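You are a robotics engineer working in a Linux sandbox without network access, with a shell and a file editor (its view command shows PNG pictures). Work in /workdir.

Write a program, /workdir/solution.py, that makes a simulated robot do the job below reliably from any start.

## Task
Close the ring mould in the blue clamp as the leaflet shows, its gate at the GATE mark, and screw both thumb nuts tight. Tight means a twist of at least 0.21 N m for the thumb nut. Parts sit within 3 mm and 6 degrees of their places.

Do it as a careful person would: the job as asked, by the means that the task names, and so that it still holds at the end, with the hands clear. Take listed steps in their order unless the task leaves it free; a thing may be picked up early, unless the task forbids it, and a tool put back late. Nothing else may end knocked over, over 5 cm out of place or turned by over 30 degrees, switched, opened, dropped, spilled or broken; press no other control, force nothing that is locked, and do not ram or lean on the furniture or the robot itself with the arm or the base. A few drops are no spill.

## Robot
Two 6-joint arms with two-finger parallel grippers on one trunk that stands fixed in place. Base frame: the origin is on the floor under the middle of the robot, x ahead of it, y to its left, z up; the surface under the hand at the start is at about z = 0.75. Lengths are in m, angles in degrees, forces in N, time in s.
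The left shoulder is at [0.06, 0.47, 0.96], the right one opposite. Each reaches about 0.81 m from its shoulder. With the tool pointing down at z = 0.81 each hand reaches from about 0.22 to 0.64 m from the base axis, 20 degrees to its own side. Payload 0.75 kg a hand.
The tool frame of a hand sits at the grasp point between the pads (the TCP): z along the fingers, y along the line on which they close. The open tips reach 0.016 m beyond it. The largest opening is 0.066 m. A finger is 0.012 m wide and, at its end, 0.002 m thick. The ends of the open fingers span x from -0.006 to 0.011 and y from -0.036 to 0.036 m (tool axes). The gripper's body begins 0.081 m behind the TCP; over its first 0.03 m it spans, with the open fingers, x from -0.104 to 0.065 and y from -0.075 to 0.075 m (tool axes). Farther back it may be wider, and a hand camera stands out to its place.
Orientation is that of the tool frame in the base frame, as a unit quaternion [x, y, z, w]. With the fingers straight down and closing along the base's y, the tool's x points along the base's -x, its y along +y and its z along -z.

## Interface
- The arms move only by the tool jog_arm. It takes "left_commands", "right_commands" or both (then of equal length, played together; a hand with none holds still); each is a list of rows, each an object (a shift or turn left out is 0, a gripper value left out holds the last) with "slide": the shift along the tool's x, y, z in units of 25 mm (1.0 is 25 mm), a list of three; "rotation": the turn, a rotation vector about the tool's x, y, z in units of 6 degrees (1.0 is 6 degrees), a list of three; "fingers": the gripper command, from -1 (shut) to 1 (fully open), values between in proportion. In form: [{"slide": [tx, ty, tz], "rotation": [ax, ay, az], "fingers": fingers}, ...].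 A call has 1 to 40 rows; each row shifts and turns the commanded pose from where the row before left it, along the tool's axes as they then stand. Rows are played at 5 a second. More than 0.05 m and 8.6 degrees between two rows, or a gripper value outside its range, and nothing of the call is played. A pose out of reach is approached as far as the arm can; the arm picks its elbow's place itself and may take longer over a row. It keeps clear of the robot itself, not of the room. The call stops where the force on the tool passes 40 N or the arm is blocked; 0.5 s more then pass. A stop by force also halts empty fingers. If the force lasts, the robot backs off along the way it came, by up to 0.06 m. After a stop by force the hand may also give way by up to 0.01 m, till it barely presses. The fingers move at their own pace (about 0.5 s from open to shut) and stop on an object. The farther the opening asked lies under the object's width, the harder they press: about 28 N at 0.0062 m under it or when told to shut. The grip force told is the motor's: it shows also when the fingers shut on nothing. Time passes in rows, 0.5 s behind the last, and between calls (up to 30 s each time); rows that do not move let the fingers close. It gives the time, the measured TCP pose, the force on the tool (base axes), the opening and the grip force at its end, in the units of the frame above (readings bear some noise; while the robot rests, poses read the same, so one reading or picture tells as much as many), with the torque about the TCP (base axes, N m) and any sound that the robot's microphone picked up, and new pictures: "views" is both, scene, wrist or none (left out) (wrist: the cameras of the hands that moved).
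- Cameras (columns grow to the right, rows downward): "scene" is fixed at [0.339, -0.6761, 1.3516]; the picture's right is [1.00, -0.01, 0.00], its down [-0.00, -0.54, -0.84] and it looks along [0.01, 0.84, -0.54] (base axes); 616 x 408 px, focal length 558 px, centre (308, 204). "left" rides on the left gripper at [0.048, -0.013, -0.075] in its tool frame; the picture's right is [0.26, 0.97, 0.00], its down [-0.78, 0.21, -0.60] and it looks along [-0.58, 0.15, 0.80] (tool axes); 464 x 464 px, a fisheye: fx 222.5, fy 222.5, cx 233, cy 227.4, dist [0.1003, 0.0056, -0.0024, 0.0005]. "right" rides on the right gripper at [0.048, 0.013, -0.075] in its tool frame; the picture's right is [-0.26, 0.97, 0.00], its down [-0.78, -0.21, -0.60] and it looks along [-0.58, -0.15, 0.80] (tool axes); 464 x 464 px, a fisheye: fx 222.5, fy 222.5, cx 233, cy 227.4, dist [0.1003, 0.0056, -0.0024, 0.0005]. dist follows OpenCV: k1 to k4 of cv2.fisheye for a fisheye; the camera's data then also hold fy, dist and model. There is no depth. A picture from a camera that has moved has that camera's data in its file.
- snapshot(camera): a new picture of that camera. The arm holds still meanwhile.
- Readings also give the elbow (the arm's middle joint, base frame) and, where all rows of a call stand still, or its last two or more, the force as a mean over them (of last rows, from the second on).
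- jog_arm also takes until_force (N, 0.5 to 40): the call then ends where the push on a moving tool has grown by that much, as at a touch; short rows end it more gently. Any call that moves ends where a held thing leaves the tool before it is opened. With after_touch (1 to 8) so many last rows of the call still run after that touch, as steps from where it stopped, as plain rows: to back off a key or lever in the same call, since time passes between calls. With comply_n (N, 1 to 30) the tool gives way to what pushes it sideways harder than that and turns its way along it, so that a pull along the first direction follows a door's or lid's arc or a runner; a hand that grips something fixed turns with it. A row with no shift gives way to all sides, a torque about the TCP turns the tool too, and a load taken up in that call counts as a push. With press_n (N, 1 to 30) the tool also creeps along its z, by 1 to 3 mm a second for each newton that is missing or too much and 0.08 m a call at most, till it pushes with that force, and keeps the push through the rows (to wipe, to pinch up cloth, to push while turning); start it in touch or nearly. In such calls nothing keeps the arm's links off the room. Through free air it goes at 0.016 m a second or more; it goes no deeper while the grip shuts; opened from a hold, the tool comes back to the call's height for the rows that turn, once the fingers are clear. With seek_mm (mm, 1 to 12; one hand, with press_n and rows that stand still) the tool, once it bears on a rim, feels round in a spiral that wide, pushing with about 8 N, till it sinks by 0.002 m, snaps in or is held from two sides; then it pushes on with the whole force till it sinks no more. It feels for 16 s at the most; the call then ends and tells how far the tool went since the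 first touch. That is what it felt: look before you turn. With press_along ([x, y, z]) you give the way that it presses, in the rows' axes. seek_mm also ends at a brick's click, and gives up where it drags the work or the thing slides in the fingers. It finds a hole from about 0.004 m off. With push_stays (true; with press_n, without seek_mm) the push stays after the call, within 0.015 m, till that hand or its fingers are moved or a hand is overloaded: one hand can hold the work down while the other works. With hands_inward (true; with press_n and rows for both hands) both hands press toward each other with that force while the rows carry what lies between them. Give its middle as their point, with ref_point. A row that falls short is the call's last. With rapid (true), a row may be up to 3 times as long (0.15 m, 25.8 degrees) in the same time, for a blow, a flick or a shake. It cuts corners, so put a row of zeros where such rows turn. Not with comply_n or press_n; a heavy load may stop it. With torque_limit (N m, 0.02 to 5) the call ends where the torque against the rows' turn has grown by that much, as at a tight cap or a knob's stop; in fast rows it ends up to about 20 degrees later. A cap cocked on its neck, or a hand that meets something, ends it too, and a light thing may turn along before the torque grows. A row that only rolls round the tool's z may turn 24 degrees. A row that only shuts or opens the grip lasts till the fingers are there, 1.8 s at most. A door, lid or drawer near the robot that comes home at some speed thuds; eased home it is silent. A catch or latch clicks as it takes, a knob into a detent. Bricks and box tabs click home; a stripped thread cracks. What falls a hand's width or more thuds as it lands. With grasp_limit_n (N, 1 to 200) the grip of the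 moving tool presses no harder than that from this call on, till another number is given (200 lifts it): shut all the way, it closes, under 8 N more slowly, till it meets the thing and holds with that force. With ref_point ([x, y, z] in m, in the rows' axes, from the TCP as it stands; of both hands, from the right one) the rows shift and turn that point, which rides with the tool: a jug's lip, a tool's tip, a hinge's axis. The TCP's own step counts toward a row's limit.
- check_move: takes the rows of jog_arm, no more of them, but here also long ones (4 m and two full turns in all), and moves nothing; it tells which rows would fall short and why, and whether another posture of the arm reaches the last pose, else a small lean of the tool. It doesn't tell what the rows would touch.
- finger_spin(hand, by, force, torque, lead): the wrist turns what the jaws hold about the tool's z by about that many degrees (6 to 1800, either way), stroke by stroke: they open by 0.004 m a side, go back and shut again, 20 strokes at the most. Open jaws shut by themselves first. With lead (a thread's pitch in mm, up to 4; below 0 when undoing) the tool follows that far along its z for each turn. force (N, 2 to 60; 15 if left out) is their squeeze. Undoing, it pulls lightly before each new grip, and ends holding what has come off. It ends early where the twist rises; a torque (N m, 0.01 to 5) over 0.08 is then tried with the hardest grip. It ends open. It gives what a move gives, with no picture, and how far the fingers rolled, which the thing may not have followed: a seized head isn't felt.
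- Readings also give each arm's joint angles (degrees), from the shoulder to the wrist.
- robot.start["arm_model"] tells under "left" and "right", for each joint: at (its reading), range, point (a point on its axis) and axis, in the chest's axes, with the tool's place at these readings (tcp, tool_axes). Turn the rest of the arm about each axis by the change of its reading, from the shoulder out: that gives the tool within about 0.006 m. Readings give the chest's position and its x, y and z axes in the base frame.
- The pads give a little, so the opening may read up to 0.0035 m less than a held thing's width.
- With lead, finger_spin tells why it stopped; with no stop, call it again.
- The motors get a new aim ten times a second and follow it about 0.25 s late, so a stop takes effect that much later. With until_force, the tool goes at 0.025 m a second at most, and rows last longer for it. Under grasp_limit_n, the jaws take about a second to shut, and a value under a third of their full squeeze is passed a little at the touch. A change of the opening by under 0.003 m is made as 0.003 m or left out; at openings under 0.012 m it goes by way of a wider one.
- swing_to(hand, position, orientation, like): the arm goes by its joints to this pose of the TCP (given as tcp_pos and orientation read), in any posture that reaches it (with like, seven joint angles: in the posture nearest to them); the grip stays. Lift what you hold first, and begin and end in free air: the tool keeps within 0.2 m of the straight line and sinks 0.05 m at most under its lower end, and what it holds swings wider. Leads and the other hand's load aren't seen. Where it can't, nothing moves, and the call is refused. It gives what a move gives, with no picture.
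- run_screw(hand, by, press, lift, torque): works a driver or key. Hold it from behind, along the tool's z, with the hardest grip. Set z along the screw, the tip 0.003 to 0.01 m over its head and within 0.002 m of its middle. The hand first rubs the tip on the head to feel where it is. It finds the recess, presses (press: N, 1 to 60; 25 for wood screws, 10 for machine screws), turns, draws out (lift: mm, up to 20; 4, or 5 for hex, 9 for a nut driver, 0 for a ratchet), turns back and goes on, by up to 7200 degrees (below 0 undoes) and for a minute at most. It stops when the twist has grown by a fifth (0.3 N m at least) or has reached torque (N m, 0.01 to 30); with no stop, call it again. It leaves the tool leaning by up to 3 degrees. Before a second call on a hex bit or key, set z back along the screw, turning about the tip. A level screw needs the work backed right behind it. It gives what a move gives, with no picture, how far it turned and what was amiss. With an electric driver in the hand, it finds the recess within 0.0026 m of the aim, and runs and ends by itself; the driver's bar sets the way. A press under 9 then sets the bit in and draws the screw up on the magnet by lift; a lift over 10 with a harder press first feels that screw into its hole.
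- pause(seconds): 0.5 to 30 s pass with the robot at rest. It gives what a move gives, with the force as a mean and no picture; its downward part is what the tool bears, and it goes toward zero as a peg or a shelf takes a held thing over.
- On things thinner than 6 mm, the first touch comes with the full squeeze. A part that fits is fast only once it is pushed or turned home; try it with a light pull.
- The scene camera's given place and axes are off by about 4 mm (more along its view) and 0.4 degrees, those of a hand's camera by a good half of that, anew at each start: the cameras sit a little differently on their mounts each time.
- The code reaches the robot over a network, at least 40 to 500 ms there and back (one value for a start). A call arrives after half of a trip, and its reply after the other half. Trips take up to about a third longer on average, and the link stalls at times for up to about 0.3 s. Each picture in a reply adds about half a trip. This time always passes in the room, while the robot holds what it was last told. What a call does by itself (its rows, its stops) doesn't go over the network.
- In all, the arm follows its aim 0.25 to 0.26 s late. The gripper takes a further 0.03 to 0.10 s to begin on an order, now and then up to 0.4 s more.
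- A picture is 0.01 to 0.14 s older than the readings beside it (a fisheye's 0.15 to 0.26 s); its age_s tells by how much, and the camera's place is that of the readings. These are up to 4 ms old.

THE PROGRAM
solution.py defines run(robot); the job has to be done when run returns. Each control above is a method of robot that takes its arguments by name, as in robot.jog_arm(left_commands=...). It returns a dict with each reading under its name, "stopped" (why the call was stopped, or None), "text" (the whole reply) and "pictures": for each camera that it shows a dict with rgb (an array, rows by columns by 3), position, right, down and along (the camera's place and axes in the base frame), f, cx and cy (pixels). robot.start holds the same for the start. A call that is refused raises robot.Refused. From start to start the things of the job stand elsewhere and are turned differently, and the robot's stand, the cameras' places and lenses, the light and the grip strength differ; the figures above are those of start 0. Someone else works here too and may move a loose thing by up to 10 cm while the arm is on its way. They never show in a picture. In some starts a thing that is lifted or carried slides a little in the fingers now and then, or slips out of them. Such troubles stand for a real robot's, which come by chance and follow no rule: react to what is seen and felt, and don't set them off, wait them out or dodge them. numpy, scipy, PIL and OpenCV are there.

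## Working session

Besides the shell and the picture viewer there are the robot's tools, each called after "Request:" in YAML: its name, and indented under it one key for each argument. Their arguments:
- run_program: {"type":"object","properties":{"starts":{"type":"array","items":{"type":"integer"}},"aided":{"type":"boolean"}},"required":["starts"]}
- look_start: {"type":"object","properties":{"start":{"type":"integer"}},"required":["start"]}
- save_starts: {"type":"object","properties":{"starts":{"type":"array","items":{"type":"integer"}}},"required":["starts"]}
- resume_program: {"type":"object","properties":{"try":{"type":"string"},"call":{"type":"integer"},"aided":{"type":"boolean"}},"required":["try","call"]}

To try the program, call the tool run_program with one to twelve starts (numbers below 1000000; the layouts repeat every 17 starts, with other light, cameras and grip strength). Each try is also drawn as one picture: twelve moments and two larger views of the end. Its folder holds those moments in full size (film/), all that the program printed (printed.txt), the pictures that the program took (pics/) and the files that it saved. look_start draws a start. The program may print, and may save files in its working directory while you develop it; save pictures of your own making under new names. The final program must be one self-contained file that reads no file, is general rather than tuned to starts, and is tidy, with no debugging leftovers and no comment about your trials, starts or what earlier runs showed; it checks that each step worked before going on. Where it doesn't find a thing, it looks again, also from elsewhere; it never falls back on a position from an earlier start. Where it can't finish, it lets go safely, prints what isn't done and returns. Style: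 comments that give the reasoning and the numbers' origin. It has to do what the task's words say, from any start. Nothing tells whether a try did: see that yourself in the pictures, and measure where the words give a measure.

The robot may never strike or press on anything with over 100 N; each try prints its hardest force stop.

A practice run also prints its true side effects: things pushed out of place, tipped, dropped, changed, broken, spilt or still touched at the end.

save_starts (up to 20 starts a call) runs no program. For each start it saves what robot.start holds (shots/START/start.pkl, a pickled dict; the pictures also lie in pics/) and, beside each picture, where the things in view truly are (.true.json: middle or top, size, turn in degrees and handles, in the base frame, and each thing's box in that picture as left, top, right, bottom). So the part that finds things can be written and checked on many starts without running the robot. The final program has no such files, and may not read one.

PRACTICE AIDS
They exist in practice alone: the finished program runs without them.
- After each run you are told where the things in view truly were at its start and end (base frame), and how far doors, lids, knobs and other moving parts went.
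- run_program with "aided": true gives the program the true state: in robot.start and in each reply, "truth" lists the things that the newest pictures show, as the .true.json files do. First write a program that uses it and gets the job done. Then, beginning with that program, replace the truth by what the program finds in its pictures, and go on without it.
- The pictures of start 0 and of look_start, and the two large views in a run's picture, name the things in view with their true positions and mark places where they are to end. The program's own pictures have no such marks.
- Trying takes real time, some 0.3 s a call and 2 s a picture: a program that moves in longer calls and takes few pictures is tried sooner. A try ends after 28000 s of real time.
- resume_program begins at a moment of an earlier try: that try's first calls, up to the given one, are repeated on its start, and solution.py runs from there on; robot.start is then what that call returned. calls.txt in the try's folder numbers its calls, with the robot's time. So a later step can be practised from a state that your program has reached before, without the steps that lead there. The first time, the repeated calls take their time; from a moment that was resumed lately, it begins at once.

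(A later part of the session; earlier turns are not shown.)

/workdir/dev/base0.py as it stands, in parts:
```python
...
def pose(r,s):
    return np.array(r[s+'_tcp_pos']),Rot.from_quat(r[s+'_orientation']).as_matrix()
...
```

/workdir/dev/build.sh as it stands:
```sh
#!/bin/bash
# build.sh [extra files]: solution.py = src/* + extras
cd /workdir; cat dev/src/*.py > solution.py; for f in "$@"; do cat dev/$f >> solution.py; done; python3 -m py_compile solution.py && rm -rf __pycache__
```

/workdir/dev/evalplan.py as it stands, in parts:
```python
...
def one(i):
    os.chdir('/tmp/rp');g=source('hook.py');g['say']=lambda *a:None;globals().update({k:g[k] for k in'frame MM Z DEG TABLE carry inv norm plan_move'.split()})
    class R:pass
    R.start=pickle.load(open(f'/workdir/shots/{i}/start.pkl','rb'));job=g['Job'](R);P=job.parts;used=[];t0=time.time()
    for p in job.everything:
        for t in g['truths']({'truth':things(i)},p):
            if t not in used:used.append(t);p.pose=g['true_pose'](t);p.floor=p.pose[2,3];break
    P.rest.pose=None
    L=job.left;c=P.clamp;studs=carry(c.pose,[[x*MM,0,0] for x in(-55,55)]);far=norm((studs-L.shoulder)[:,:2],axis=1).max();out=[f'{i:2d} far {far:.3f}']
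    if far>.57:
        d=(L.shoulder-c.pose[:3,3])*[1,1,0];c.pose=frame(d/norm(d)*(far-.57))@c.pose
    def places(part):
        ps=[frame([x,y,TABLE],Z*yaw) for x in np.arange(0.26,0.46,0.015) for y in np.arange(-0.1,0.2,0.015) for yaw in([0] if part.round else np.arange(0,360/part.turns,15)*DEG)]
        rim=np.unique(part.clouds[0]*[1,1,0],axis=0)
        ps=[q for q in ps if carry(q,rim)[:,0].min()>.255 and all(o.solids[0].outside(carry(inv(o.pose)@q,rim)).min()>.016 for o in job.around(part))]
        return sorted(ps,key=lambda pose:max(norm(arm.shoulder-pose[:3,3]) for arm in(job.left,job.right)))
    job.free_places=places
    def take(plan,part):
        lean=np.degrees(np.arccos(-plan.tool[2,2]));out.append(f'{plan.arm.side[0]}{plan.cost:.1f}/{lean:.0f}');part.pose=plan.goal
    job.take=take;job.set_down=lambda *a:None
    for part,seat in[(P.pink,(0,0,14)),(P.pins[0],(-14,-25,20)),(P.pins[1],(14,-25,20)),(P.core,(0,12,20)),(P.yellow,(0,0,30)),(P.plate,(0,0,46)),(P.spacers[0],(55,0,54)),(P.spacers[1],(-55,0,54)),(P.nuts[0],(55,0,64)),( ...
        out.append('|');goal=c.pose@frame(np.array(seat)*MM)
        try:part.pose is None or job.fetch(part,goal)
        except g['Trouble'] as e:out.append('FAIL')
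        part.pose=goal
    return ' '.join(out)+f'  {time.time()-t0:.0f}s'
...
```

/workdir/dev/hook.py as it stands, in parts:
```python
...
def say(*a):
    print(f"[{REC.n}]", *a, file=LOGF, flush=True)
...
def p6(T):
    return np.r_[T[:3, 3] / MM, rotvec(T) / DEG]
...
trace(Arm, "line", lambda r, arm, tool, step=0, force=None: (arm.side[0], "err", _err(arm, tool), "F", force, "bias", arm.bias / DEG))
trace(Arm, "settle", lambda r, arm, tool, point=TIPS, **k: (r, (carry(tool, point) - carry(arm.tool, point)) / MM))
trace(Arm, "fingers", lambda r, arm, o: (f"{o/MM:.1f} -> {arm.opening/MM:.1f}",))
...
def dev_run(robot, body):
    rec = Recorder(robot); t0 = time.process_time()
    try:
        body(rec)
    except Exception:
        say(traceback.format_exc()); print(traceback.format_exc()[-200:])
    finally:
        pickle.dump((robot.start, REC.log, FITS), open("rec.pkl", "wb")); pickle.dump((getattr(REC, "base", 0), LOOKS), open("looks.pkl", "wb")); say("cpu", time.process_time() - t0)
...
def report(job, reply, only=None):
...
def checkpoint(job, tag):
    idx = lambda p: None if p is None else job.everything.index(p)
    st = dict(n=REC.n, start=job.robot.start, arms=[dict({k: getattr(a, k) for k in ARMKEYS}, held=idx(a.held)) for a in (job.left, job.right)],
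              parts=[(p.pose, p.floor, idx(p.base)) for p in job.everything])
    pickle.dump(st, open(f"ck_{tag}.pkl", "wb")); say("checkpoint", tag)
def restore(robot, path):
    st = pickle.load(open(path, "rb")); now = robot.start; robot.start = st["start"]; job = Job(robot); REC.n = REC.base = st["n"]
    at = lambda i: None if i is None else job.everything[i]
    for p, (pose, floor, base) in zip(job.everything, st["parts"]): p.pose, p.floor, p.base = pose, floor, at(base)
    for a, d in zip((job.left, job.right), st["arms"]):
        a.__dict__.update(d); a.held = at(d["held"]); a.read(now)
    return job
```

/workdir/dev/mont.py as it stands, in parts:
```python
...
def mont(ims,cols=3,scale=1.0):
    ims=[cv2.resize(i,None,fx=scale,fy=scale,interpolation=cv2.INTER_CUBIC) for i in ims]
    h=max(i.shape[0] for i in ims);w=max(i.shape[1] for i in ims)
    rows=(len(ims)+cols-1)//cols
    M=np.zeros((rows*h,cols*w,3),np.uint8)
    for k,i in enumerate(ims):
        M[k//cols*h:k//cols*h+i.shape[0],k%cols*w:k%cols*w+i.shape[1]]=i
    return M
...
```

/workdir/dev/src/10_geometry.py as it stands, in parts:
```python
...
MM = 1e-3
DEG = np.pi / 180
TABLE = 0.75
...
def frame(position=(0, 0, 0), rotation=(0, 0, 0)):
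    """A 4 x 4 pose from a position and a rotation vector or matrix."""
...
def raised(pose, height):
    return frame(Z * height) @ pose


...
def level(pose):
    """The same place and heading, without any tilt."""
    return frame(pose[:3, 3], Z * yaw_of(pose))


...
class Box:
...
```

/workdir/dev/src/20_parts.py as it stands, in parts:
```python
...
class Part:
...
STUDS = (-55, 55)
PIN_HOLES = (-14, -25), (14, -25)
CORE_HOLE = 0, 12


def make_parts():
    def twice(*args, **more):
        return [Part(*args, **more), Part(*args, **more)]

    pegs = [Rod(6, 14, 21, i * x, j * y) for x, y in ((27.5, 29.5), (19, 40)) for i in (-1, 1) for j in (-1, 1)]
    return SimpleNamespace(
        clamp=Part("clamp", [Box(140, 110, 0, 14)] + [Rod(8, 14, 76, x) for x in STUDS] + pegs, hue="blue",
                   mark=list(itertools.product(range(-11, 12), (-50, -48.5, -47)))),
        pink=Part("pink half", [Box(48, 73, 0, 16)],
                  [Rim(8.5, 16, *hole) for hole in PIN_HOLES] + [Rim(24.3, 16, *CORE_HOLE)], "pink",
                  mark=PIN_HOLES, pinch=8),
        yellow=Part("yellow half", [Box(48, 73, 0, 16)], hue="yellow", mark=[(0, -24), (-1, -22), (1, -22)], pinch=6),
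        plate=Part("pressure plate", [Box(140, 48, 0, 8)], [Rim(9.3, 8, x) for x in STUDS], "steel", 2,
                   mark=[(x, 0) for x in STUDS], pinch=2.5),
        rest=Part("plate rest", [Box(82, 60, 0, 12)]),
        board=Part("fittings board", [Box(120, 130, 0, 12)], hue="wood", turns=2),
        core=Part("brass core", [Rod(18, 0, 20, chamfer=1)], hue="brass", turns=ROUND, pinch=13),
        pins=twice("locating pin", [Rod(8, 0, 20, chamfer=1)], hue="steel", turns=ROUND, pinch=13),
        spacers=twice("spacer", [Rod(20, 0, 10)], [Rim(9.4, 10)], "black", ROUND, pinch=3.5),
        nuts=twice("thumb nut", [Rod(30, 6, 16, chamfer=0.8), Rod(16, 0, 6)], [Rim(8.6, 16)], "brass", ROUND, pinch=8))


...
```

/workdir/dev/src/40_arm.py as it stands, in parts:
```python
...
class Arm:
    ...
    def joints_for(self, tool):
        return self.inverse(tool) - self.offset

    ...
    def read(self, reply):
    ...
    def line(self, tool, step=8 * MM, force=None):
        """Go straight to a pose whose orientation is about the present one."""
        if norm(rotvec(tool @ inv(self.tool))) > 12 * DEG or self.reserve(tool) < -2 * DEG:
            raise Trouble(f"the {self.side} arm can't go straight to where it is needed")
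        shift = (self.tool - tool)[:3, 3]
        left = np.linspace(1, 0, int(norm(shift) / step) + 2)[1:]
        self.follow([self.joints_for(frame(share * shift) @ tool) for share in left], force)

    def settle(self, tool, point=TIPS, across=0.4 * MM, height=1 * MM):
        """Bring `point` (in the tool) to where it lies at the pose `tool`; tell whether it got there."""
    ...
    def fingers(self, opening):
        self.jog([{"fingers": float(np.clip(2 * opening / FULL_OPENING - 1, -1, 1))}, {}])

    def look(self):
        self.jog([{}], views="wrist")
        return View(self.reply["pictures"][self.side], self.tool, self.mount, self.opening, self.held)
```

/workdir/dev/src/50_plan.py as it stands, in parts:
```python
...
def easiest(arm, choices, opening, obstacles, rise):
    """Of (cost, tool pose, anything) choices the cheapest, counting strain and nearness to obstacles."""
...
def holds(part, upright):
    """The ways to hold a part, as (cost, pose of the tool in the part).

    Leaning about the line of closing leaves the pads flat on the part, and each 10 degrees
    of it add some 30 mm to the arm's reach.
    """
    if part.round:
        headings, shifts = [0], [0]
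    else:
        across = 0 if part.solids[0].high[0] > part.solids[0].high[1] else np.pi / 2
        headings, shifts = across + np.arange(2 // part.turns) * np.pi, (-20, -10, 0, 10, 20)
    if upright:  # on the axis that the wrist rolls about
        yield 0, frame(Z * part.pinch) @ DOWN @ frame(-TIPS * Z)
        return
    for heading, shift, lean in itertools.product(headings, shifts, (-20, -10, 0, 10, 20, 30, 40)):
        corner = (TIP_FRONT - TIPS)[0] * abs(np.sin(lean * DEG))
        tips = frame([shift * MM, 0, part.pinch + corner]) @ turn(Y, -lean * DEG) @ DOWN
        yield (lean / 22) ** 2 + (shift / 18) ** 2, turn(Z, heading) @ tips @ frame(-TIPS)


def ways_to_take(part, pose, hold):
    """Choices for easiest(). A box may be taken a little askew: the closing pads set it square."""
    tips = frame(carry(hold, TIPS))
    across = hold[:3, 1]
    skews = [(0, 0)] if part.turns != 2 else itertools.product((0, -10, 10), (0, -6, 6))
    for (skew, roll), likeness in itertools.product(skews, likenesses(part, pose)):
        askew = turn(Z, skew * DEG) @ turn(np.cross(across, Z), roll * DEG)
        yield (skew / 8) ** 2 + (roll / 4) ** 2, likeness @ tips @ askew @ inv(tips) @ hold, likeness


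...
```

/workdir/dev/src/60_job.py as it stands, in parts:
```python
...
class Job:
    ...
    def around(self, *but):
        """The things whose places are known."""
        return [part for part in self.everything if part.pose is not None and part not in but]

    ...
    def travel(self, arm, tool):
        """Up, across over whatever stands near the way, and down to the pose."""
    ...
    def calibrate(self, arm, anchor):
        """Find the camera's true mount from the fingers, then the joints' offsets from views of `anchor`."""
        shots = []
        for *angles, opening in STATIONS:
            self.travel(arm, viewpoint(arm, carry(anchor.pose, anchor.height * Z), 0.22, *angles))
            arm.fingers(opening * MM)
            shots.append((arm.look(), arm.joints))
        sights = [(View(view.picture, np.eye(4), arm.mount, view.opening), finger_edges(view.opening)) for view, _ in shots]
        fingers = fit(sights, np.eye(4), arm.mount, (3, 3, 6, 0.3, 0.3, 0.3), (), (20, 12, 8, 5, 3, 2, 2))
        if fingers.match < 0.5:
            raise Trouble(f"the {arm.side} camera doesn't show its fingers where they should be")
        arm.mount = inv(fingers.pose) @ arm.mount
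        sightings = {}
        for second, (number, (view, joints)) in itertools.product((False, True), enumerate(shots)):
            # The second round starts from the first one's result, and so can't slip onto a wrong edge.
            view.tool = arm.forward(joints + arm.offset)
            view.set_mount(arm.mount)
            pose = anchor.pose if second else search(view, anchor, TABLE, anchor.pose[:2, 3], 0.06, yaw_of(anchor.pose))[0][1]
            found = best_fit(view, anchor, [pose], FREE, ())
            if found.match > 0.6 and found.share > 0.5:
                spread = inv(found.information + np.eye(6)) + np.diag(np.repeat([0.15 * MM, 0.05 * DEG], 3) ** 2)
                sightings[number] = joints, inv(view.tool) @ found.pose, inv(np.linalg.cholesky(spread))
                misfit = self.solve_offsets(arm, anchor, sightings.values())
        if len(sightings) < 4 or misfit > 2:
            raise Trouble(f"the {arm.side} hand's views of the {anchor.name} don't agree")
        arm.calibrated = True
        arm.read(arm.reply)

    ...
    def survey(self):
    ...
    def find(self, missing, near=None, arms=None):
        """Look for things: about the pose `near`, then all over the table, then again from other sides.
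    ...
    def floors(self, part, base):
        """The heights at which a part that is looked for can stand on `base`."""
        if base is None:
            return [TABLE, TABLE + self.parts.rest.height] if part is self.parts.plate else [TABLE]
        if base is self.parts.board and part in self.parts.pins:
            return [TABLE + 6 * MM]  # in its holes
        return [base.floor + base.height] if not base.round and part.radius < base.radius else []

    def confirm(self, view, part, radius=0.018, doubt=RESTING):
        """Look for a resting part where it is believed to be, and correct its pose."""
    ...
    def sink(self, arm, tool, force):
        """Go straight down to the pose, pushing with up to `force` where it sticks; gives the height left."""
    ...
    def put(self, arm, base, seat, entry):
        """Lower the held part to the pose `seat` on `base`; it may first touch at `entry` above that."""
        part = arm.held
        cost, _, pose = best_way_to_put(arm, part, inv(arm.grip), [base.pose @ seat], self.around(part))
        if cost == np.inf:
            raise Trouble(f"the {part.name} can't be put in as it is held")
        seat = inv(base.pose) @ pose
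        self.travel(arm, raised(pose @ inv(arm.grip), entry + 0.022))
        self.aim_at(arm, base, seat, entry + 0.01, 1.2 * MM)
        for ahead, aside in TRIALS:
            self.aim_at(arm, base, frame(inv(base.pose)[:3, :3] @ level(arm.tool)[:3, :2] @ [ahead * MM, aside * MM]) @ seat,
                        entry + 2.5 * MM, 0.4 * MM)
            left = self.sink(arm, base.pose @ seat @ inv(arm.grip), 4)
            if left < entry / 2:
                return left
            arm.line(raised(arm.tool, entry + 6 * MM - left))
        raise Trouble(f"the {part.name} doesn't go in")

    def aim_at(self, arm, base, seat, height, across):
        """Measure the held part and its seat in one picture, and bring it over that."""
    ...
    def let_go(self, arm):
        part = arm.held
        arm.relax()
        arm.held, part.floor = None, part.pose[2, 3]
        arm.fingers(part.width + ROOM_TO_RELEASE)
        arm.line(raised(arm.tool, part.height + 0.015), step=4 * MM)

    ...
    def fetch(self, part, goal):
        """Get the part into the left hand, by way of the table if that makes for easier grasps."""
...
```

View /workdir/shots/10/pics/000_scene.png

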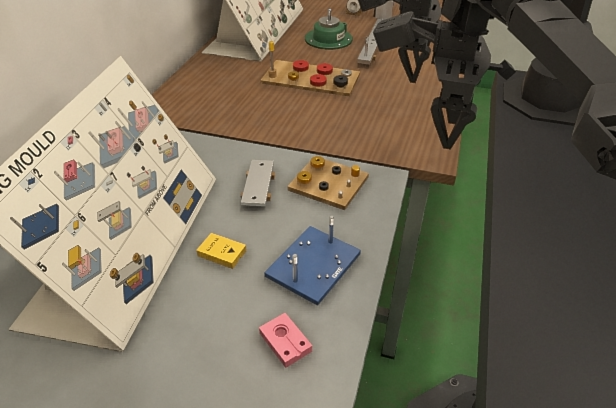

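```bash
cd /workdir; python3 - <<'E'
import re
def sub(f,a,b,n=1):
    s=open(f).read(); assert s.count(a)>=1,(f,a); open(f,'w').write(s.replace(a,b) if n==0 else s.replace(a,b,n))
P='dev/src/20_parts.py';J='dev/src/60_job.py';PL='dev/src/50_plan.py'
sub(P,'''        rest=Part("plate rest", [Box(82, 60, 0, 12)]),\n''','')
sub(P,'CORE_HOLE = 0, 12\n','CORE_HOLE = 0, 12\nREST_HEIGHT = 12 * MM  # of the two bars that the plate lies on at first\n')
sub(J,'TABLE + self.parts.rest.height]','TABLE + REST_HEIGHT]')
sub(PL,'itertools.product((0, -10, 10), (0, -6, 6))','itertools.product((0, -10, 10, -20, 20), (0, -5, 5, -9, 9))')
sub(PL,'''        yield (lean / 22) ** 2 + (shift / 18) ** 2,''','''        yield (lean / 22) ** 2 + (shift / 15) ** 2,''')
sub(J,'''        if len(sightings) < 4 or misfit > 2:''','''        if len(sightings) < 4 or misfit > 3:''')
sub(J,'''            self.aim_at(arm, base, frame(inv(base.pose)[:3, :3] @ level(arm.tool)[:3, :2] @ [ahead * MM, aside * MM]) @ seat,
                        entry + 2.5 * MM, 0.4 * MM)
            left = self.sink(arm, base.pose @ seat @ inv(arm.grip), 4)
''','''            trial = frame((inv(base.pose) @ level(arm.tool))[:3, :2] @ [ahead * MM, aside * MM]) @ seat
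            self.aim_at(arm, base, trial, entry + 2.5 * MM, 0.4 * MM)
            left = self.sink(arm, base.pose @ trial @ inv(arm.grip), 4)
''')
sub('dev/evalplan.py','    P.rest.pose=None\n','')
E
cat > dev/src/70_steps.py <<'E'

    # ---- the steps

    def draw_near(self):
        """Slide the clamp until an upright hand reaches both studs, as far as there is room for that."""
        arm, clamp = self.left, self.parts.clamp
        for _ in range(5):
            pull = plan_pull(arm, clamp, [part for part in self.around(clamp) if part.floor < TABLE + clamp.height])
            if pull is None:
                return
            cost, tool, _ = easiest(arm, stud_holds(pull), STUD_OPENING, self.around(), 0.055)
            hold = inv(clamp.pose) @ tool
            self.travel(arm, raised(tool, 0.055))
            arm.fingers(STUD_OPENING)
            self.locate_clamp(arm.look())
            tool = clamp.pose @ hold
            arm.settle(raised(tool, 0.05), across=1.5 * MM, height=4 * MM)
            arm.line(tool)
            arm.settle(tool, across=1 * MM, height=2 * MM)
            arm.fingers(0)
E
cat > dev/exp.py <<'E'
def step(job, part, base, seat, entry):
    L = job.left
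    say("=====", part.name)
    for _ in range(3):
        try:
            job.fetch(part, base.pose @ seat); break
        except Trouble as e:
            say("TROUBLE", e); job.find([part], part.pose)
    say("grip", p6(L.grip), L.joints / DEG)
    left = job.put(L, base, seat, entry * MM)
    say("rel", p6(inv(base.pose) @ part.pose))
    L.look(); report(job, L.reply, part)
    job.let_go(L); part.base = base; v = L.look(); job.confirm(v, part)
    report(job, L.reply, part); report(job, L.reply, base)
def body(robot):
    job = Job(robot); P = job.parts; L, R = job.left, job.right
    job.survey()
    report(job, robot.snapshot(camera="scene"))
    checkpoint(job, "survey")
    step(job, P.pink, P.clamp, frame(14 * MM * Z), 8)
    checkpoint(job, "pink")
    P.pins.sort(key=lambda p: -p.pose[1, 3])
    for pin, hole in zip(P.pins, PIN_HOLES):
        step(job, pin, P.pink, frame(np.r_[hole, 6] * MM), 10)
    checkpoint(job, "pins")
    step(job, P.core, P.pink, frame(np.r_[CORE_HOLE, 6] * MM), 10)
    checkpoint(job, "core")
    step(job, P.yellow, P.pink, frame(16 * MM * Z), 10)
    checkpoint(job, "yellow")
    step(job, P.plate, P.clamp, frame(46 * MM * Z), 30)
    checkpoint(job, "plate")
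    for sp, x in zip(P.spacers, STUDS):
        step(job, sp, P.clamp, frame(np.r_[x, 0, 54] * MM), 22)
    checkpoint(job, "spacers")
def run(robot):
    dev_run(robot, body)
E
mv dev/src/70_steps.py dev/70_steps.draft
cat >> dev/hook.py <<'E'
_take = Job.take
def _take2(job, plan, part):
    say("take", part.name, plan.arm.side, f"cost {plan.cost:.1f} lean {np.degrees(np.arccos(-plan.tool[2,2])):.0f}", plan.arm.joints_for(plan.tool) / DEG); return _take(job, plan, part)
Job.take = _take2
E
dev/build.sh hook.py exp.py; timeout 570 python3 dev/evalplan.py 10 13 2>&1 | tail -20
```

```text
10 far 0.570 | l2.0/20 | l3.0/30 | | r0.0/0 l0.8/0 | l2.3/30 | r16.1/41 l2.0/10 | r1.3/0 l1.4/10 | r1.2/0 l1.2/0 | r0.4/10 l0.3/0 | r0.1/0 l0.1/0  40s
13 far 0.570 | l2.1/20 | l0.9/0 | l0.9/0 | l0.9/0 | l0.9/0 | l3.3/30 | l1.2/0 | l1.4/10 | l0.5/10 l0.1/0 | r0.1/0 l0.3/0  6s
```

Request:
run_program:
  starts: [0]
  aided: true

```text
start 0: the program ran to its end; ended at 231 s after 86 calls; force stops 0; side effects: mould lower is still touched; picture: runs/021_start0/film.png
truly, at the start (base frame, m): mould clamp middle [0.437, 0.118, 0.788], turned -166.0 degrees; pink mould half middle [0.29, 0.145, 0.758], turned 114.0 degrees; brass core middle [0.318, -0.118, 0.772], turned -104.0 degrees; yellow mould half middle [0.457, 0.238, 0.758], turned 83.0 degrees; pressure plate middle [0.493, -0.088, 0.766], turned -87.0 degrees; locating pin middle [0.334, -0.039, 0.766], turned -104.0 degrees; spacer middle [0.372, -0.059, 0.767], turned -104.0 degrees; locating pin middle [0.324, -0.078, 0.766], turned -104.0 degrees; spacer middle [0.358, -0.117, 0.767], turned -104.0 degrees; thumb nut middle [0.416, -0.07, 0.77], turned -104.0 degrees; thumb nut middle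 [0.402, -0.128, 0.77], turned -104.0 degrees; fittings board middle [0.368, -0.089, 0.756], turned -104.0 degrees; plate rest middle [0.493, -0.088, 0.756], turned -87.0 degrees; mould leaflet middle [0.747, 0.174, 0.883], turned -75.0 degrees; ring case middle [0.44, 0.485, 0.769], turned -89.0 degrees; ring case middle [0.355, 0.485, 0.769], turned -94.0 degrees
truly, at the end (base frame, m): mould clamp middle [0.437, 0.118, 0.788], turned -166.0 degrees; pink mould half middle [0.436, 0.119, 0.788], turned -166.0 degrees; brass core middle [0.318, -0.118, 0.772], turned -104.0 degrees; yellow mould half middle [0.457, 0.238, 0.758], turned 83.0 degrees; pressure plate middle [0.493, -0.088, 0.766], turned -87.0 degrees; locating pin middle [0.334, -0.039, 0.766], turned -104.0 degrees; spacer middle [0.372, -0.059, 0.767], turned -104.0 degrees; locating pin middle [0.324, -0.078, 0.766], turned -104.0 degrees; spacer middle [0.358, -0.117, 0.767], turned -104.0 degrees; thumb nut middle [0.416, -0.07, 0.77], turned -104.0 degrees; thumb nut middle [0.402, -0.128, 0.77], turned -104.0 degrees; plate rest middle [0.493, -0.088, 0.756], turned -87.0 degrees; fittings board middle [0.368, -0.089, 0.756], turned -104.0 degrees; mould leaflet middle [0.747, 0.174, 0.883], turned -75.0 degrees; ring case middle [0.44, 0.485, 0.769], turned -89.0 degrees; ring case middle [0.355, 0.485, 0.769], turned -94.0 degrees
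ine 1166, in g
    r = f(*a, **k); say(name, *show(r, *a, **k)); return r
                               ~~~~^^^^^^^^^^^^
TypeError: <lambda>() takes from 3 to 4 positional arguments but 5 were given
```

```bash
cd /workdir; sed -i 's/lambda r, arm, tool, point=TIPS, \*\*k:/lambda r, arm, tool, point=TIPS, *a, **k:/' dev/hook.py; ls runs/021_start0; grep -n "checkpoint\|vs truth\|TROUBLE\|take" runs/021_start0/dev.log; sed -n 55,66p runs/021_start0/calls.txt | cut -c1-150
python3 - <<'E'
s=open('/workdir/dev/exp.py').read()
i=s.index('def body');s=s[:i]+'''import os
def body(robot):
    stage = None
    if RESUME:
        job = restore(robot, f"/workdir/runs/{RESUME[0]}/ck_{RESUME[1]}.pkl"); stage = RESUME[1]
    else:
        job = Job(robot)
    P = job.parts; L, R = job.left, job.right
    def survey():
        job.survey(); report(job, robot.snapshot(camera="scene"))
    def pins():
        P.pins.sort(key=lambda p: -p.pose[1, 3])
        for pin, hole in zip(P.pins, PIN_HOLES):
            step(job, pin, P.pink, frame(np.r_[hole, 6] * MM), 10)
    def spacers():
        for sp, x in zip(P.spacers, STUDS):
            step(job, sp, P.clamp, frame(np.r_[x, 0, 54] * MM), 22)
    stages = dict(survey=survey, pink=lambda: step(job, P.pink, P.clamp, frame(14 * MM * Z), 8), pins=pins,
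                  core=lambda: step(job, P.core, P.pink, frame(np.r_[CORE_HOLE, 6] * MM), 10),
                  yellow=lambda: step(job, P.yellow, P.pink, frame(16 * MM * Z), 10),
                  plate=lambda: step(job, P.plate, P.clamp, frame(46 * MM * Z), 30), spacers=spacers)
    names = list(stages)
    for name in names[names.index(stage) + 1 if stage else 0:]:
        stages[name](); checkpoint(job, name)
def run(robot):
    dev_run(robot, body)
RESUME = ("021_start0", "survey")
'''
open('/workdir/dev/exp.py','w').write(s)
E
dev/build.sh hook.py exp.py
```

```text
calls.txt
ck_survey.pkl
dev.log
film
film.png
looks.pkl
pics
printed.txt
rec.pkl
solution.py
109:[60] vs truth clamp [ 1.59 -5.05  0.    0.    0.   -0.11] [0.437, 0.118, 0.788] 0
110:[60] vs truth pink half [ 1.81 -3.93  1.49  0.02  0.07  0.22] [0.29, 0.145, 0.758] 0
111:[60] vs truth yellow half [ 2.27 -5.1   2.49 -0.08 -0.02 -0.47] [0.457, 0.238, 0.758] 0
112:[60] vs truth pressure plate [ 0.47 -6.71  0.01  0.06 -0.03 -1.53] [0.493, -0.088, 0.766] 0
113:[60] vs truth fittings board [ 1.04 -5.24  1.06  0.1   0.23  0.02] [0.368, -0.089, 0.756] 0
114:[60] vs truth locating pin [ -9.23 -44.69  -0.02  -0.01  -0.     0.  ] [0.334, -0.039, 0.766] 0
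115:[60] vs truth locating pin [ 1.15 -5.76 -0.03 -0.01  0.    0.  ] [0.334, -0.039, 0.766] 0
116:[60] vs truth spacer [ 0.07 -5.58 -0.04  0.   -0.01  0.  ] [0.358, -0.117, 0.767] 0
117:[60] vs truth spacer [ 1.42 -5.96 -0.08  0.   -0.    0.  ] [0.372, -0.059, 0.767] 0
118:[60] vs truth thumb nut [-0.4  -6.37  0.27  0.01 -0.07  0.  ] [0.402, -0.128, 0.77] 0
119:[60] vs truth thumb nut [ 1.1  -6.33  0.23  0.06 -0.02  0.  ] [0.416, -0.07, 0.77] 0
120:[60] checkpoint survey
122:[60] take pink half left cost 1.8 lean 20 [-44.81  45.72  89.69 -17.42  56.38 -50.83]
125:[63] TROUBLE the pink half isn't where it was seen
128:[65] take pink half left cost 1.8 lean 20 [-33.25  37.67 106.37 -18.92  49.47 -43.62]
169:TypeError: <lambda>() takes from 3 to 4 positional arguments but 5 were given
55 154.1 s jog_arm
56 167.2 s jog_arm
57 168.2 s jog_arm
58 174.7 s jog_arm
59 175.8 s jog_arm
60 178.0 s snapshot
61 182.8 s jog_arm
62 184.2 s jog_arm
63 185.2 s jog_arm
64 190.0 s jog_arm
65 191.0 s jog_arm
66 197.5 s jog_arm
```

Request:
resume_program:
  try: "021_start0"
  call: 60
  aided: true

```text
start 0: the program ran to its end; ended at 838 s after 368 calls; force stops 0; side effects: none; picture: runs/022_start0/film.png
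truly, at the start (base frame, m): mould clamp middle [0.437, 0.118, 0.788], turned -166.0 degrees; pink mould half middle [0.29, 0.145, 0.758], turned 114.0 degrees; brass core middle [0.318, -0.118, 0.772], turned -104.0 degrees; yellow mould half middle [0.457, 0.238, 0.758], turned 83.0 degrees; pressure plate middle [0.493, -0.088, 0.766], turned -87.0 degrees; locating pin middle [0.334, -0.039, 0.766], turned -104.0 degrees; spacer middle [0.372, -0.059, 0.767], turned -104.0 degrees; locating pin middle [0.324, -0.078, 0.766], turned -104.0 degrees; spacer middle [0.358, -0.117, 0.767], turned -104.0 degrees; thumb nut middle [0.416, -0.07, 0.77], turned -104.0 degrees; thumb nut middle [0.402, -0.128, 0.77], turned -104.0 degrees; fittings board middle [0.368, -0.089, 0.756], turned -104.0 degrees; plate rest middle [0.493, -0.088, 0.756], turned -87.0 degrees; mould leaflet middle [0.747, 0.174, 0.883], turned -75.0 degrees; ring case middle [0.44, 0.485, 0.769], turned -89.0 degrees; ring case middle [0.355, 0.485, 0.769], turned -94.0 degrees
truly, at the end (base frame, m): mould clamp middle [0.437, 0.118, 0.788], turned -166.0 degrees; pink mould half middle [0.437, 0.118, 0.772], turned -166.0 degrees; yellow mould half middle [0.438, 0.117, 0.788], turned -165.0 degrees; pressure plate middle [0.438, 0.117, 0.814], turned 14.0 degrees; spacer middle [0.371, -0.058, 0.767], turned -104.0 degrees; spacer middle [0.357, -0.116, 0.767], turned -104.0 degrees; thumb nut middle [0.415, -0.068, 0.77], turned -104.0 degrees; thumb nut middle [0.401, -0.127, 0.77], turned -103.0 degrees; fittings board middle [0.367, -0.088, 0.756], turned -103.0 degrees; plate rest middle [0.493, -0.088, 0.756], turned -87.0 degrees; ring case middle [0.355, 0.485, 0.769], turned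 -94.0 degrees; pad middle [0.44, 0.525, 0.753], turned -90.0 degrees; ring case middle [0.525, 0.485, 0.769], turned -86.0 degrees; ring case middle [0.525, 0.565, 0.769], turned -93.0 degrees
(Z, 2 * np.pi * k / part.turns) for k in range(part.turns)]
                                                                      ^^^^^^^^^^
AttributeError: 'NoneType' object has no attribute 'turns'
```

```bash
cd /workdir; grep -v "  fit\|\] line\|spot\|settle True" runs/022_start0/dev.log | cut -c1-170 | head -120
```

```text
[60] ===== pink half
[60] take pink half left cost 1.8 lean 20 [-44.81  45.72  89.69 -17.42  56.38 -50.83]
[62] fingers 60.0 -> 59.9
[63] TROUBLE the pink half isn't where it was seen
[65] take pink half left cost 1.8 lean 20 [-33.2   37.64 106.42 -18.93  49.43 -43.56]
[67] fingers 60.0 -> 59.9
[79] fingers 0.0 -> 45.4
[80] grip [  9.56   0.    28.77 116.51 116.51  20.36] [-33.22  33.95 106.18 -17.42  53.41 -45.68]
[96] sink left 0.93
[96] rel [-0.03  0.3  14.95  0.07  0.13 -0.18]
[97] vs truth pink half [ 1.96 -5.38  1.89  0.33  0.26 -0.05] [0.437, 0.118, 0.772] 1
[99] fingers 54.0 -> 54.4
[101] vs truth pink half [ 2.25 -5.39  2.58  0.17 -0.09 -0.34] [0.436, 0.118, 0.772] 0
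[101] vs truth clamp [ 1.79 -5.11  0.87  0.12  0.17 -0.04] [0.437, 0.118, 0.788] 0
[101] checkpoint pink
[101] ===== locating pin
[101] take locating pin left cost 1.2 lean 10 [-63.51  63.75  49.     5.8   58.95  -0.42]
[105] fingers 20.0 -> 20.3
[119] settle False [-1.64  0.99 -2.77]
[121] fingers 0.0 -> 6.5
[122] grip [   8.23    0.     32.82    0.35 -169.95   -0.03] [-63.58  61.55  48.42   6.06  61.85  -0.72]
[145] sink left -2.55
[145] rel [-14.12 -24.58   3.45   0.07  -0.08 134.98]
[146] vs truth locating pin [ 2.47 -5.1  -0.31 -0.06 -0.16  0.  ] [0.443, 0.145, 0.781] 1
[148] fingers 14.0 -> 14.4
[150] vs truth locating pin [ 4.22 -5.79 -2.17 -0.01  0.01  0.  ] [0.443, 0.145, 0.781] 0
[150] vs truth pink half [ 1.63 -5.23  2.28  0.04  0.14 -0.3 ] [0.436, 0.118, 0.772] 0
[150] ===== locating pin
[150] take locating pin left cost 1.5 lean 10 [-66.23  71.82  32.94   6.28  66.97  -3.25]
[154] fingers 20.0 -> 20.3
[160] TROUBLE the locating pin isn't where it was seen
[164] take locating pin left cost 1.5 lean 10 [-66.26  71.5   33.58   6.3   66.66  -3.3 ]
[168] fingers 20.0 -> 20.3
[182] settle False [ 0.82  2.4  -1.37]
[184] fingers 0.0 -> 6.5
[185] grip [   7.24    0.     31.62   -0.27 -169.82    0.02] [-66.2   69.01  33.67   6.16  68.98  -3.16]
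[206] sink left -3.43
[206] rel [ 13.67 -25.     2.57   0.06   0.11  90.21]
[207] vs truth locating pin [ 2.88 -4.99 -1.45  0.14  0.15  0.  ] [0.416, 0.139, 0.781] 5
[209] fingers 14.0 -> 13.7
[211] vs truth locating pin [ 2.59 -5.49 -2.36 -0.   -0.    0.  ] [0.416, 0.139, 0.781] 0
[211] vs truth pink half [ 2.14 -5.    1.98 -0.05  0.08 -0.16] [0.436, 0.118, 0.772] 0
[211] checkpoint pins
[211] ===== brass core
[211] take brass core left cost 1.8 lean 20 [-68.83  70.56  35.93   8.46  55.39  -6.94]
[215] fingers 30.0 -> 29.7
[234] settle False [ 0.27 -0.86  0.82]
[236] fingers 0.0 -> 16.6
[237] grip [   6.27    0.     29.78    0.34 -160.11   -0.06] [-68.75  69.2   34.69   8.26  58.75  -6.29]
[260] sink left -1.64
[260] rel [-1.28 13.58  4.39  0.38 -0.33 90.21]
[261] vs truth brass core [ 2.25 -6.25 -0.01  0.4  -0.59  0.  ] [0.44, 0.107, 0.781] 0
[263] fingers 24.0 -> 23.6
[265] vs truth brass core [ 2.69 -5.61  0.05 -0.11  0.12  0.  ] [0.44, 0.106, 0.781] 0
[265] vs truth pink half [ 0.86 -4.09  2.45  0.23  0.12 -1.07] [0.437, 0.118, 0.772] 0
[265] checkpoint core
[265] ===== yellow half
[265] take yellow half left cost 0.8 lean 0 [-32.09  49.86  78.45   5.45  53.32 -21.39]
[269] fingers 60.0 -> 59.6
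[279] fingers 0.0 -> 45.5
[280] grip [  3.58   0.    21.64 127.21 127.21   0.15] [-32.11  47.05  78.25   5.28  56.25 -21.42]
[301] sink left -1.14
[301] rel [-0.66  0.45 14.87  0.07  0.19 -0.33]
[302] vs truth yellow half [ 1.85 -4.78  1.91  0.06  0.17 -0.64] [0.438, 0.117, 0.788] 1
[304] fingers 54.0 -> 53.6
[306] vs truth yellow half [ 1.91 -5.41  2.51  0.3   0.09 -0.64] [0.438, 0.117, 0.788] 0
[306] vs truth pink half [ 1.99 -5.41  2.04 -0.   -0.02  0.53] [0.437, 0.118, 0.772] 0
[306] checkpoint yellow
[306] ===== pressure plate
[309] take pressure plate right cost 1.3 lean 10 [ 38.92  64.36  48.05   9.69  60.69 -60.06]
[312] fingers 60.0 -> 59.8
[325] fingers 0.0 -> 47.3
[335] sink left -0.36
[337] fingers 54.0 -> 54.4
[338] take pressure plate left cost 3.4 lean 10 [-61.64  58.47  63.48   8.8   69.74  15.14]
[343] fingers 60.0 -> 59.6
[352] settle False [0.08 0.06 0.35]
[360] fingers 0.0 -> 47.3
[361] grip [  1.87   0.    20.21   0.   169.06   0.  ] [-61.61  56.43  63.08   7.99  73.07  14.99]
[386] sink left 15.45
[396] settle False [ 2.34 -0.75  0.13]
[405] sink left 14.50
[405] rel [  -0.17    0.5    60.51    0.06    0.47 -179.94]
[406] vs truth pressure plate [ 1.11 -4.66  1.05 -0.34  0.11 -0.16] [0.438, 0.117, 0.814] 0
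[408] fingers 54.0 -> 54.4
[410] vs truth pressure plate [ 1.58 -4.71  1.37  0.28 -0.7  -0.12] [0.438, 0.117, 0.814] 1
[410] vs truth clamp [ 1.76 -5.28  0.64  0.05 -0.08 -0.22] [0.437, 0.118, 0.788] 0
[410] checkpoint plate
[410] ===== spacer
[413] TROUBLE there is no way to take the spacer to its place
[419] TROUBLE there is no way to take the spacer to its place
[425] TROUBLE there is no way to take the spacer to its place
[428] grip [  1.84   0.18  19.77   0.08 167.94  -1.5 ] [-27.63  -1.55 114.08   4.33  68.15 -24.22]
[428] Traceback (most recent call last):
  File "solution.py", line 1194, in dev_run
    body(rec)
    ~~~~^^^^^
  File "solution.py", line 1263, in body
    stages[name](); checkpoint(job, name)
    ~~~~~~~~~~~~^^
  File "solution.py", line 1256, in spacers
    step(job, sp, P.clamp, frame(np.r_[x, 0, 54] * MM), 22)
    ~~~~^^^^^^^^^^^^^^^^^^^^^^^^^^^^^^^^^^^^^^^^^^^^^^^^^^^
  File "solution.py", line 1235, in step
    left = job.put(L, base, seat, entry * MM)
  File "solution.py", line 1055, in put
    cost, _, pose = best_way_to_put(arm, part, inv(arm.grip), [base.pose @ seat], self.around(part))
                    ~~~~~~~~~~~~~~~^^^^^^^^^^^^^^^^^^^^^^^^^^^^^^^^^^^^^^^^^^^^^^^^^^^^^^^^^^^^^^^^^
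  File "solution.py", line 750, in best_way_to_put
    choices = [(0, pose @ hold, pose) for goal in goals for pose in likenesses(part, goal)]
                                                                    ~~~~~~~~~~^^^^^^^^^^^^
  File "solution.py", line 701, in likenesses
    return [pose @ turn(Z, 2 * np.pi * k / part.turns) for k in range(part.turns)]
                                                                      ^^^^^^^^^^
AttributeError: 'NoneType' object has no attribute 'turns'

[428] cpu 48.448504143
```

View /workdir/runs/022_start0/film.png

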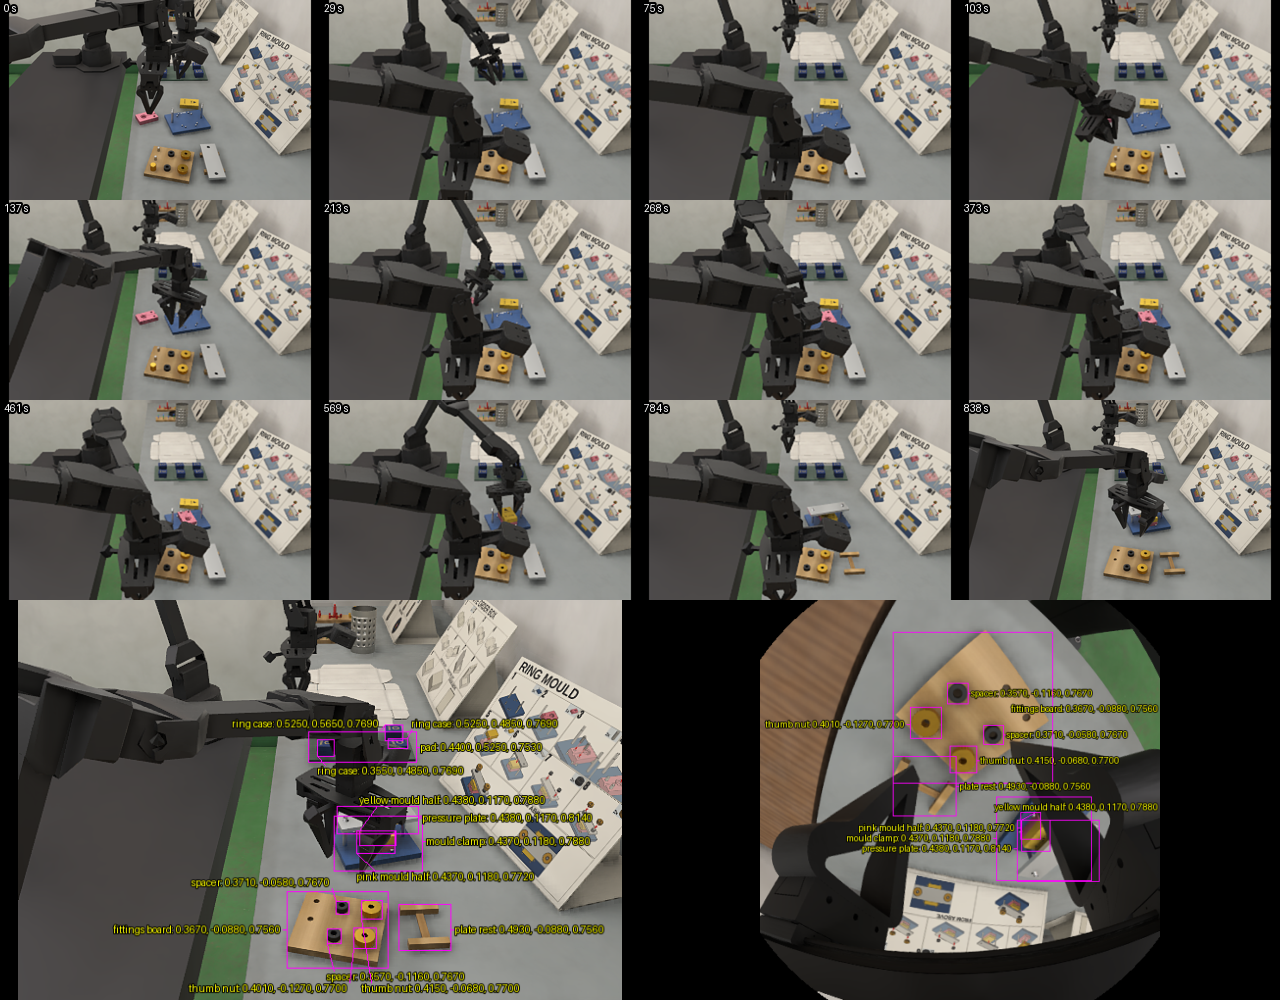

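```bash
cd /workdir; awk '/===== pressure plate/,/checkpoint plate/' runs/022_start0/dev.log | sed -n '/^\[361\]/,$p' | cut -c1-170 | grep -v "settle True" | head -70; ls runs/022_start0/pics | tail -22 | grep png | tr '\n' ' '; cat dev/mont.py
```

```text
[361] line l err [ 0.93 -0.71  6.16 -0.57 -0.35  0.13] F None bias [-0.08 -1.49  0.98 -0.47 -0.38  0.04]
[361] grip [  1.87   0.    20.21   0.   169.06   0.  ] [-61.61  56.43  63.08   7.99  73.07  14.99]
[362] line l err [-0.35  0.32 -0.58  0.21  0.15  0.3 ] F None bias [-0.08 -1.49  0.85 -0.55 -0.14  0.04]
[364] line l err [-0.13  1.67 -1.91  0.36  0.21 -0.35] F None bias [ 0.08 -0.85  0.86  0.07 -0.14 -0.21]
[365]   fit pressure plate share 1.00 match 0.82 score 0.64 [-0.02  0.1  -0.02  0.43 -0.46  0.07]
[365]   fit clamp share 0.82 match 0.90 score 0.80 [ 0.74 -0.05  0.05  0.    0.01 -0.03]
[366] line l err [-2.39 -0.39 -1.91 -0.02 -0.02 -0.47] F None bias [ 0.08 -0.85  1.66  0.07 -0.69  0.14]
[367] line l err [-0.7  -1.16  4.15 -0.2  -0.12 -0.07] F None bias [-0.03 -1.25  1.66  0.04 -0.6   0.14]
[368] line l err [ 0.73 -0.54  2.74 -0.16 -0.23  0.17] F None bias [-0.03 -1.47  1.51  0.04 -0.55 -0.04]
[369] line l err [ 0.35  0.14  1.45 -0.17 -0.13  0.19] F None bias [-0.03 -1.73  1.51  0.   -0.55 -0.13]
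[370] line l err [ 0.36  0.41  0.95 -0.09  0.12  0.17] F None bias [ 0.08 -1.78  1.51 -0.14 -0.55 -0.17]
[371]   fit pressure plate share 1.00 match 0.88 score 0.68 [ 0.02 -0.01 -0.06  0.02  0.08 -0.02]
[371]   fit clamp share 0.79 match 0.87 score 0.51 [-0.18  0.4  -0.57  0.07  0.1  -0.05]
[372] line l err [-0.52 -0.14 -2.81  0.11  0.44 -0.12] F None bias [ 0.1  -1.29  1.51 -0.32 -0.45 -0.02]
[373] line l err [ 0.35 -0.26 -1.26 -0.01 -0.25  0.06] F None bias [ 0.1  -1.28  1.51 -0.22 -0.71 -0.02]
[374] line l err [-0.24  0.31  1.18  0.28  0.02 -0.15] F None bias [ 0.03 -1.28  1.51  0.   -0.44 -0.07]
[375] line l err [ 1.28 -0.26  1.32 -0.26 -0.17  0.05] F None bias [ 0.03 -1.28  1.37 -0.05 -0.44 -0.07]
[376] line l err [-0.07 -0.37  0.26 -0.03 -0.13  0.04] F None bias [ 0.03 -1.28  1.37 -0.03 -0.58 -0.07]
[377] line l err [-1.31  0.56 -2.23  0.25  0.36 -0.04] F [0. 0. 0.] bias [ 0.03 -1.28  1.37 -0.03 -0.58 -0.07]
[378] line l err [ 0.09  0.   -1.39  0.15  0.12 -0.05] F [0. 0. 0.] bias [ 0.03 -1.28  1.37 -0.03 -0.58 -0.07]
[379] line l err [-0.5   0.17 -2.77  0.14  0.35  0.05] F [0. 0. 0.] bias [ 0.03 -1.28  1.37 -0.03 -0.58 -0.07]
[380] line l err [-0.16 -0.29  4.33 -0.18 -0.02  0.04] F [-0. -0. -2.] bias [ 0.03 -1.28  1.37 -0.03 -0.58 -0.07]
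[381] line l err [-0.39  0.19  0.7   0.25  0.18  0.03] F [0. 0. 0.] bias [ 0.03 -1.28  1.37 -0.03 -0.58 -0.07]
[382] line l err [-0.48  0.39 -0.95  0.01  0.14 -0.06] F [0. 0. 0.] bias [ 0.03 -1.28  1.37 -0.03 -0.58 -0.07]
[383] line l err [-0.79  0.19 -2.2   0.02  0.15  0.04] F [0. 0. 0.] bias [ 0.03 -1.28  1.37 -0.03 -0.58 -0.07]
[384] line l err [-0.78  0.17 -2.98  0.01  0.26  0.03] F [0. 0. 0.] bias [ 0.03 -1.28  1.37 -0.03 -0.58 -0.07]
[385] line l err [-0.87 -0.01 -3.02  0.37  0.1  -0.01] F [-0. -0. -2.] bias [ 0.03 -1.28  1.37 -0.03 -0.58 -0.07]
[386] line l err [-0.89 -0.02 -2.71  0.45  0.22 -0.16] F [-0. -0. -4.] bias [ 0.03 -1.28  1.37 -0.03 -0.58 -0.07]
[386] sink left 15.45
[387] line l err [ 1.29 -0.03  3.49 -0.21 -0.41  0.51] F None bias [ 0.03 -1.72  1.37  0.01 -0.6  -0.5 ]
[388]   fit pressure plate share 1.00 match 0.90 score 0.70 [ 0.11  0.1   0.49  0.57 -0.73 -0.1 ]
[388]   fit clamp share 0.78 match 0.95 score 0.81 [-0.47 -0.18  0.64  0.05 -0.08  0.03]
[389] line l err [-0.38  0.1  -0.84  0.13  0.27 -0.52] F None bias [ 0.03 -1.43  1.02  0.01 -0.17 -0.06]
[391] line l err [-1.07  1.4  -3.99  0.34  0.2   0.1 ] F None bias [ 0.03 -1.22  1.02  0.05 -0.33 -0.06]
[392] line l err [-1.15  0.28 -0.58  0.07  0.41  0.08] F None bias [ 0.03 -1.13  1.02 -0.11 -0.22 -0.11]
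[394] line l err [ 0.85 -0.03 -0.73 -0.08 -0.31  0.02] F None bias [ 0.03 -1.13  1.02 -0.03 -0.26 -0.08]
[396] line l err [ 2.15 -0.69  0.18 -0.17 -0.55  0.03] F None bias [ 0.03 -1.02  1.02  0.13 -0.23 -0.08]
[396] settle False [ 2.34 -0.75  0.13]
[397] line l err [ 0.19 -0.39  0.63  0.05  0.29 -0.12] F [0. 0. 0.] bias [ 0.03 -1.02  1.02  0.13 -0.23 -0.08]
[398] line l err [ 0.29 -0.65  0.13 -0.23 -0.08  0.05] F [0. 0. 0.] bias [ 0.03 -1.02  1.02  0.13 -0.23 -0.08]
[399] line l err [ 0.72 -0.25  0.77 -0.14 -0.06 -0.02] F [0. 0. 0.] bias [ 0.03 -1.02  1.02  0.13 -0.23 -0.08]
[400] line l err [-0.04  0.23 -0.32 -0.05  0.07 -0.07] F [0. 0. 0.] bias [ 0.03 -1.02  1.02  0.13 -0.23 -0.08]
[401] line l err [-0.11  0.01 -0.94  0.14  0.22 -0.26] F [0. 0. 0.] bias [ 0.03 -1.02  1.02  0.13 -0.23 -0.08]
[402] line l err [-0.01  0.24 -0.58 -0.05 -0.03 -0.11] F [0. 0. 0.] bias [ 0.03 -1.02  1.02  0.13 -0.23 -0.08]
[403] line l err [-0.16  0.32 -2.84  0.16  0.12 -0.16] F [0. 0. 0.] bias [ 0.03 -1.02  1.02  0.13 -0.23 -0.08]
[404] line l err [-0.26  0.32 -3.    0.16  0.12 -0.16] F [-0. -0. -2.] bias [ 0.03 -1.02  1.02  0.13 -0.23 -0.08]
[405] line l err [-0.29  0.33 -3.04  0.3   0.04 -0.06] F [-0. -0. -4.] bias [ 0.03 -1.02  1.02  0.13 -0.23 -0.08]
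[405] sink left 14.50
[405] rel [  -0.17    0.5    60.51    0.06    0.47 -179.94]
[406] vs truth pressure plate [ 1.11 -4.66  1.05 -0.34  0.11 -0.16] [0.438, 0.117, 0.814] 0
[408] fingers 54.0 -> 54.4
[409] line l err [ 0.11 -0.57  3.14 -0.15 -0.2   0.16] F None bias [ 0.03 -1.36  1.02  0.13 -0.17 -0.29]
[410]   fit pressure plate share 1.00 match 0.93 score 0.77 [ 0.61 -0.17  0.48  0.28 -0.7   0.08]
[410] vs truth pressure plate [ 1.58 -4.71  1.37  0.28 -0.7  -0.12] [0.438, 0.117, 0.814] 1
[410] vs truth clamp [ 1.76 -5.28  0.64  0.05 -0.08 -0.22] [0.437, 0.118, 0.788] 0
[410] checkpoint plate
410_left.png 416_left.png 434_left.png 453_left.png 457_left.png 460_left.png 463_right.png 467_left.png 470_right.png 473_left.png 477_right.png import sys,cv2,numpy as np
def mont(ims,cols=3,scale=1.0):
    ims=[cv2.resize(i,None,fx=scale,fy=scale,interpolation=cv2.INTER_CUBIC) for i in ims]
    h=max(i.shape[0] for i in ims);w=max(i.shape[1] for i in ims)
    rows=(len(ims)+cols-1)//cols
    M=np.zeros((rows*h,cols*w,3),np.uint8)
    for k,i in enumerate(ims):
        M[k//cols*h:k//cols*h+i.shape[0],k%cols*w:k%cols*w+i.shape[1]]=i
    return M
if __name__=='__main__':
    out,cols,scale=sys.argv[1],int(sys.argv[2]),float(sys.argv[3])
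    ims=[]
    for f in sys.argv[4:]:
        i=cv2.imread(f);cv2.putText(i,f.split('/')[-1][:-4],(3,12),0,0.4,(0,255,255),1);ims.append(i)
    cv2.imwrite(out,mont(ims,cols,scale))
```

```bash
cd /workdir; ls runs/022_start0/pics | grep png | tr '\n' ' '; python3 - <<'E'
import cv2,glob,sys
sys.path.insert(0,'dev')
from mont import mont
fs=sorted(glob.glob('runs/022_start0/pics/*left.png'))[-12:]
print(fs)
ims=[]
for f in fs[1:10]:
    i=cv2.imread(f)[60:380,40:424].copy();cv2.putText(i,f[-12:],(3,12),0,.4,(0,255,255),1);ims.append(i)
cv2.imwrite('pics/m.png',mont(ims,3,1.2))
E
```

```text
081_scene.png 084_left.png 087_left.png 090_left.png 094_left.png 109_left.png 113_left.png 123_left.png 127_left.png 133_left.png 136_left.png 155_left.png 161_left.png 177_left.png 181_left.png 187_left.png 192_left.png 197_right.png 202_left.png 205_left.png 224_left.png 232_left.png 243_left.png 247_left.png 253_left.png 257_left.png 279_left.png 284_left.png 300_left.png 304_left.png 310_left.png 312_left.png 325_left.png 328_left.png 344_left.png 348_left.png 351_left.png 356_right.png 360_right.png 373_right.png 388_left.png 398_left.png 410_left.png 416_left.png 434_left.png 453_left.png 457_left.png 460_left.png 463_right.png 467_left.png 470_right.png 473_left.png 477_right.png ['runs/022_start0/pics/348_left.png', 'runs/022_start0/pics/351_left.png', 'runs/022_start0/pics/388_left.png', 'runs/022_start0/pics/398_left.png', 'runs/022_start0/pics/410_left.png', 'runs/022_start0/pics/416_left.png', 'runs/022_start0/pics/434_left.png', 'runs/022_start0/pics/453_left.png', 'runs/022_start0/pics/457_left.png', 'runs/022_start0/pics/460_left.png', 'runs/022_start0/pics/467_left.png', 'runs/022_start0/pics/473_left.png']
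```

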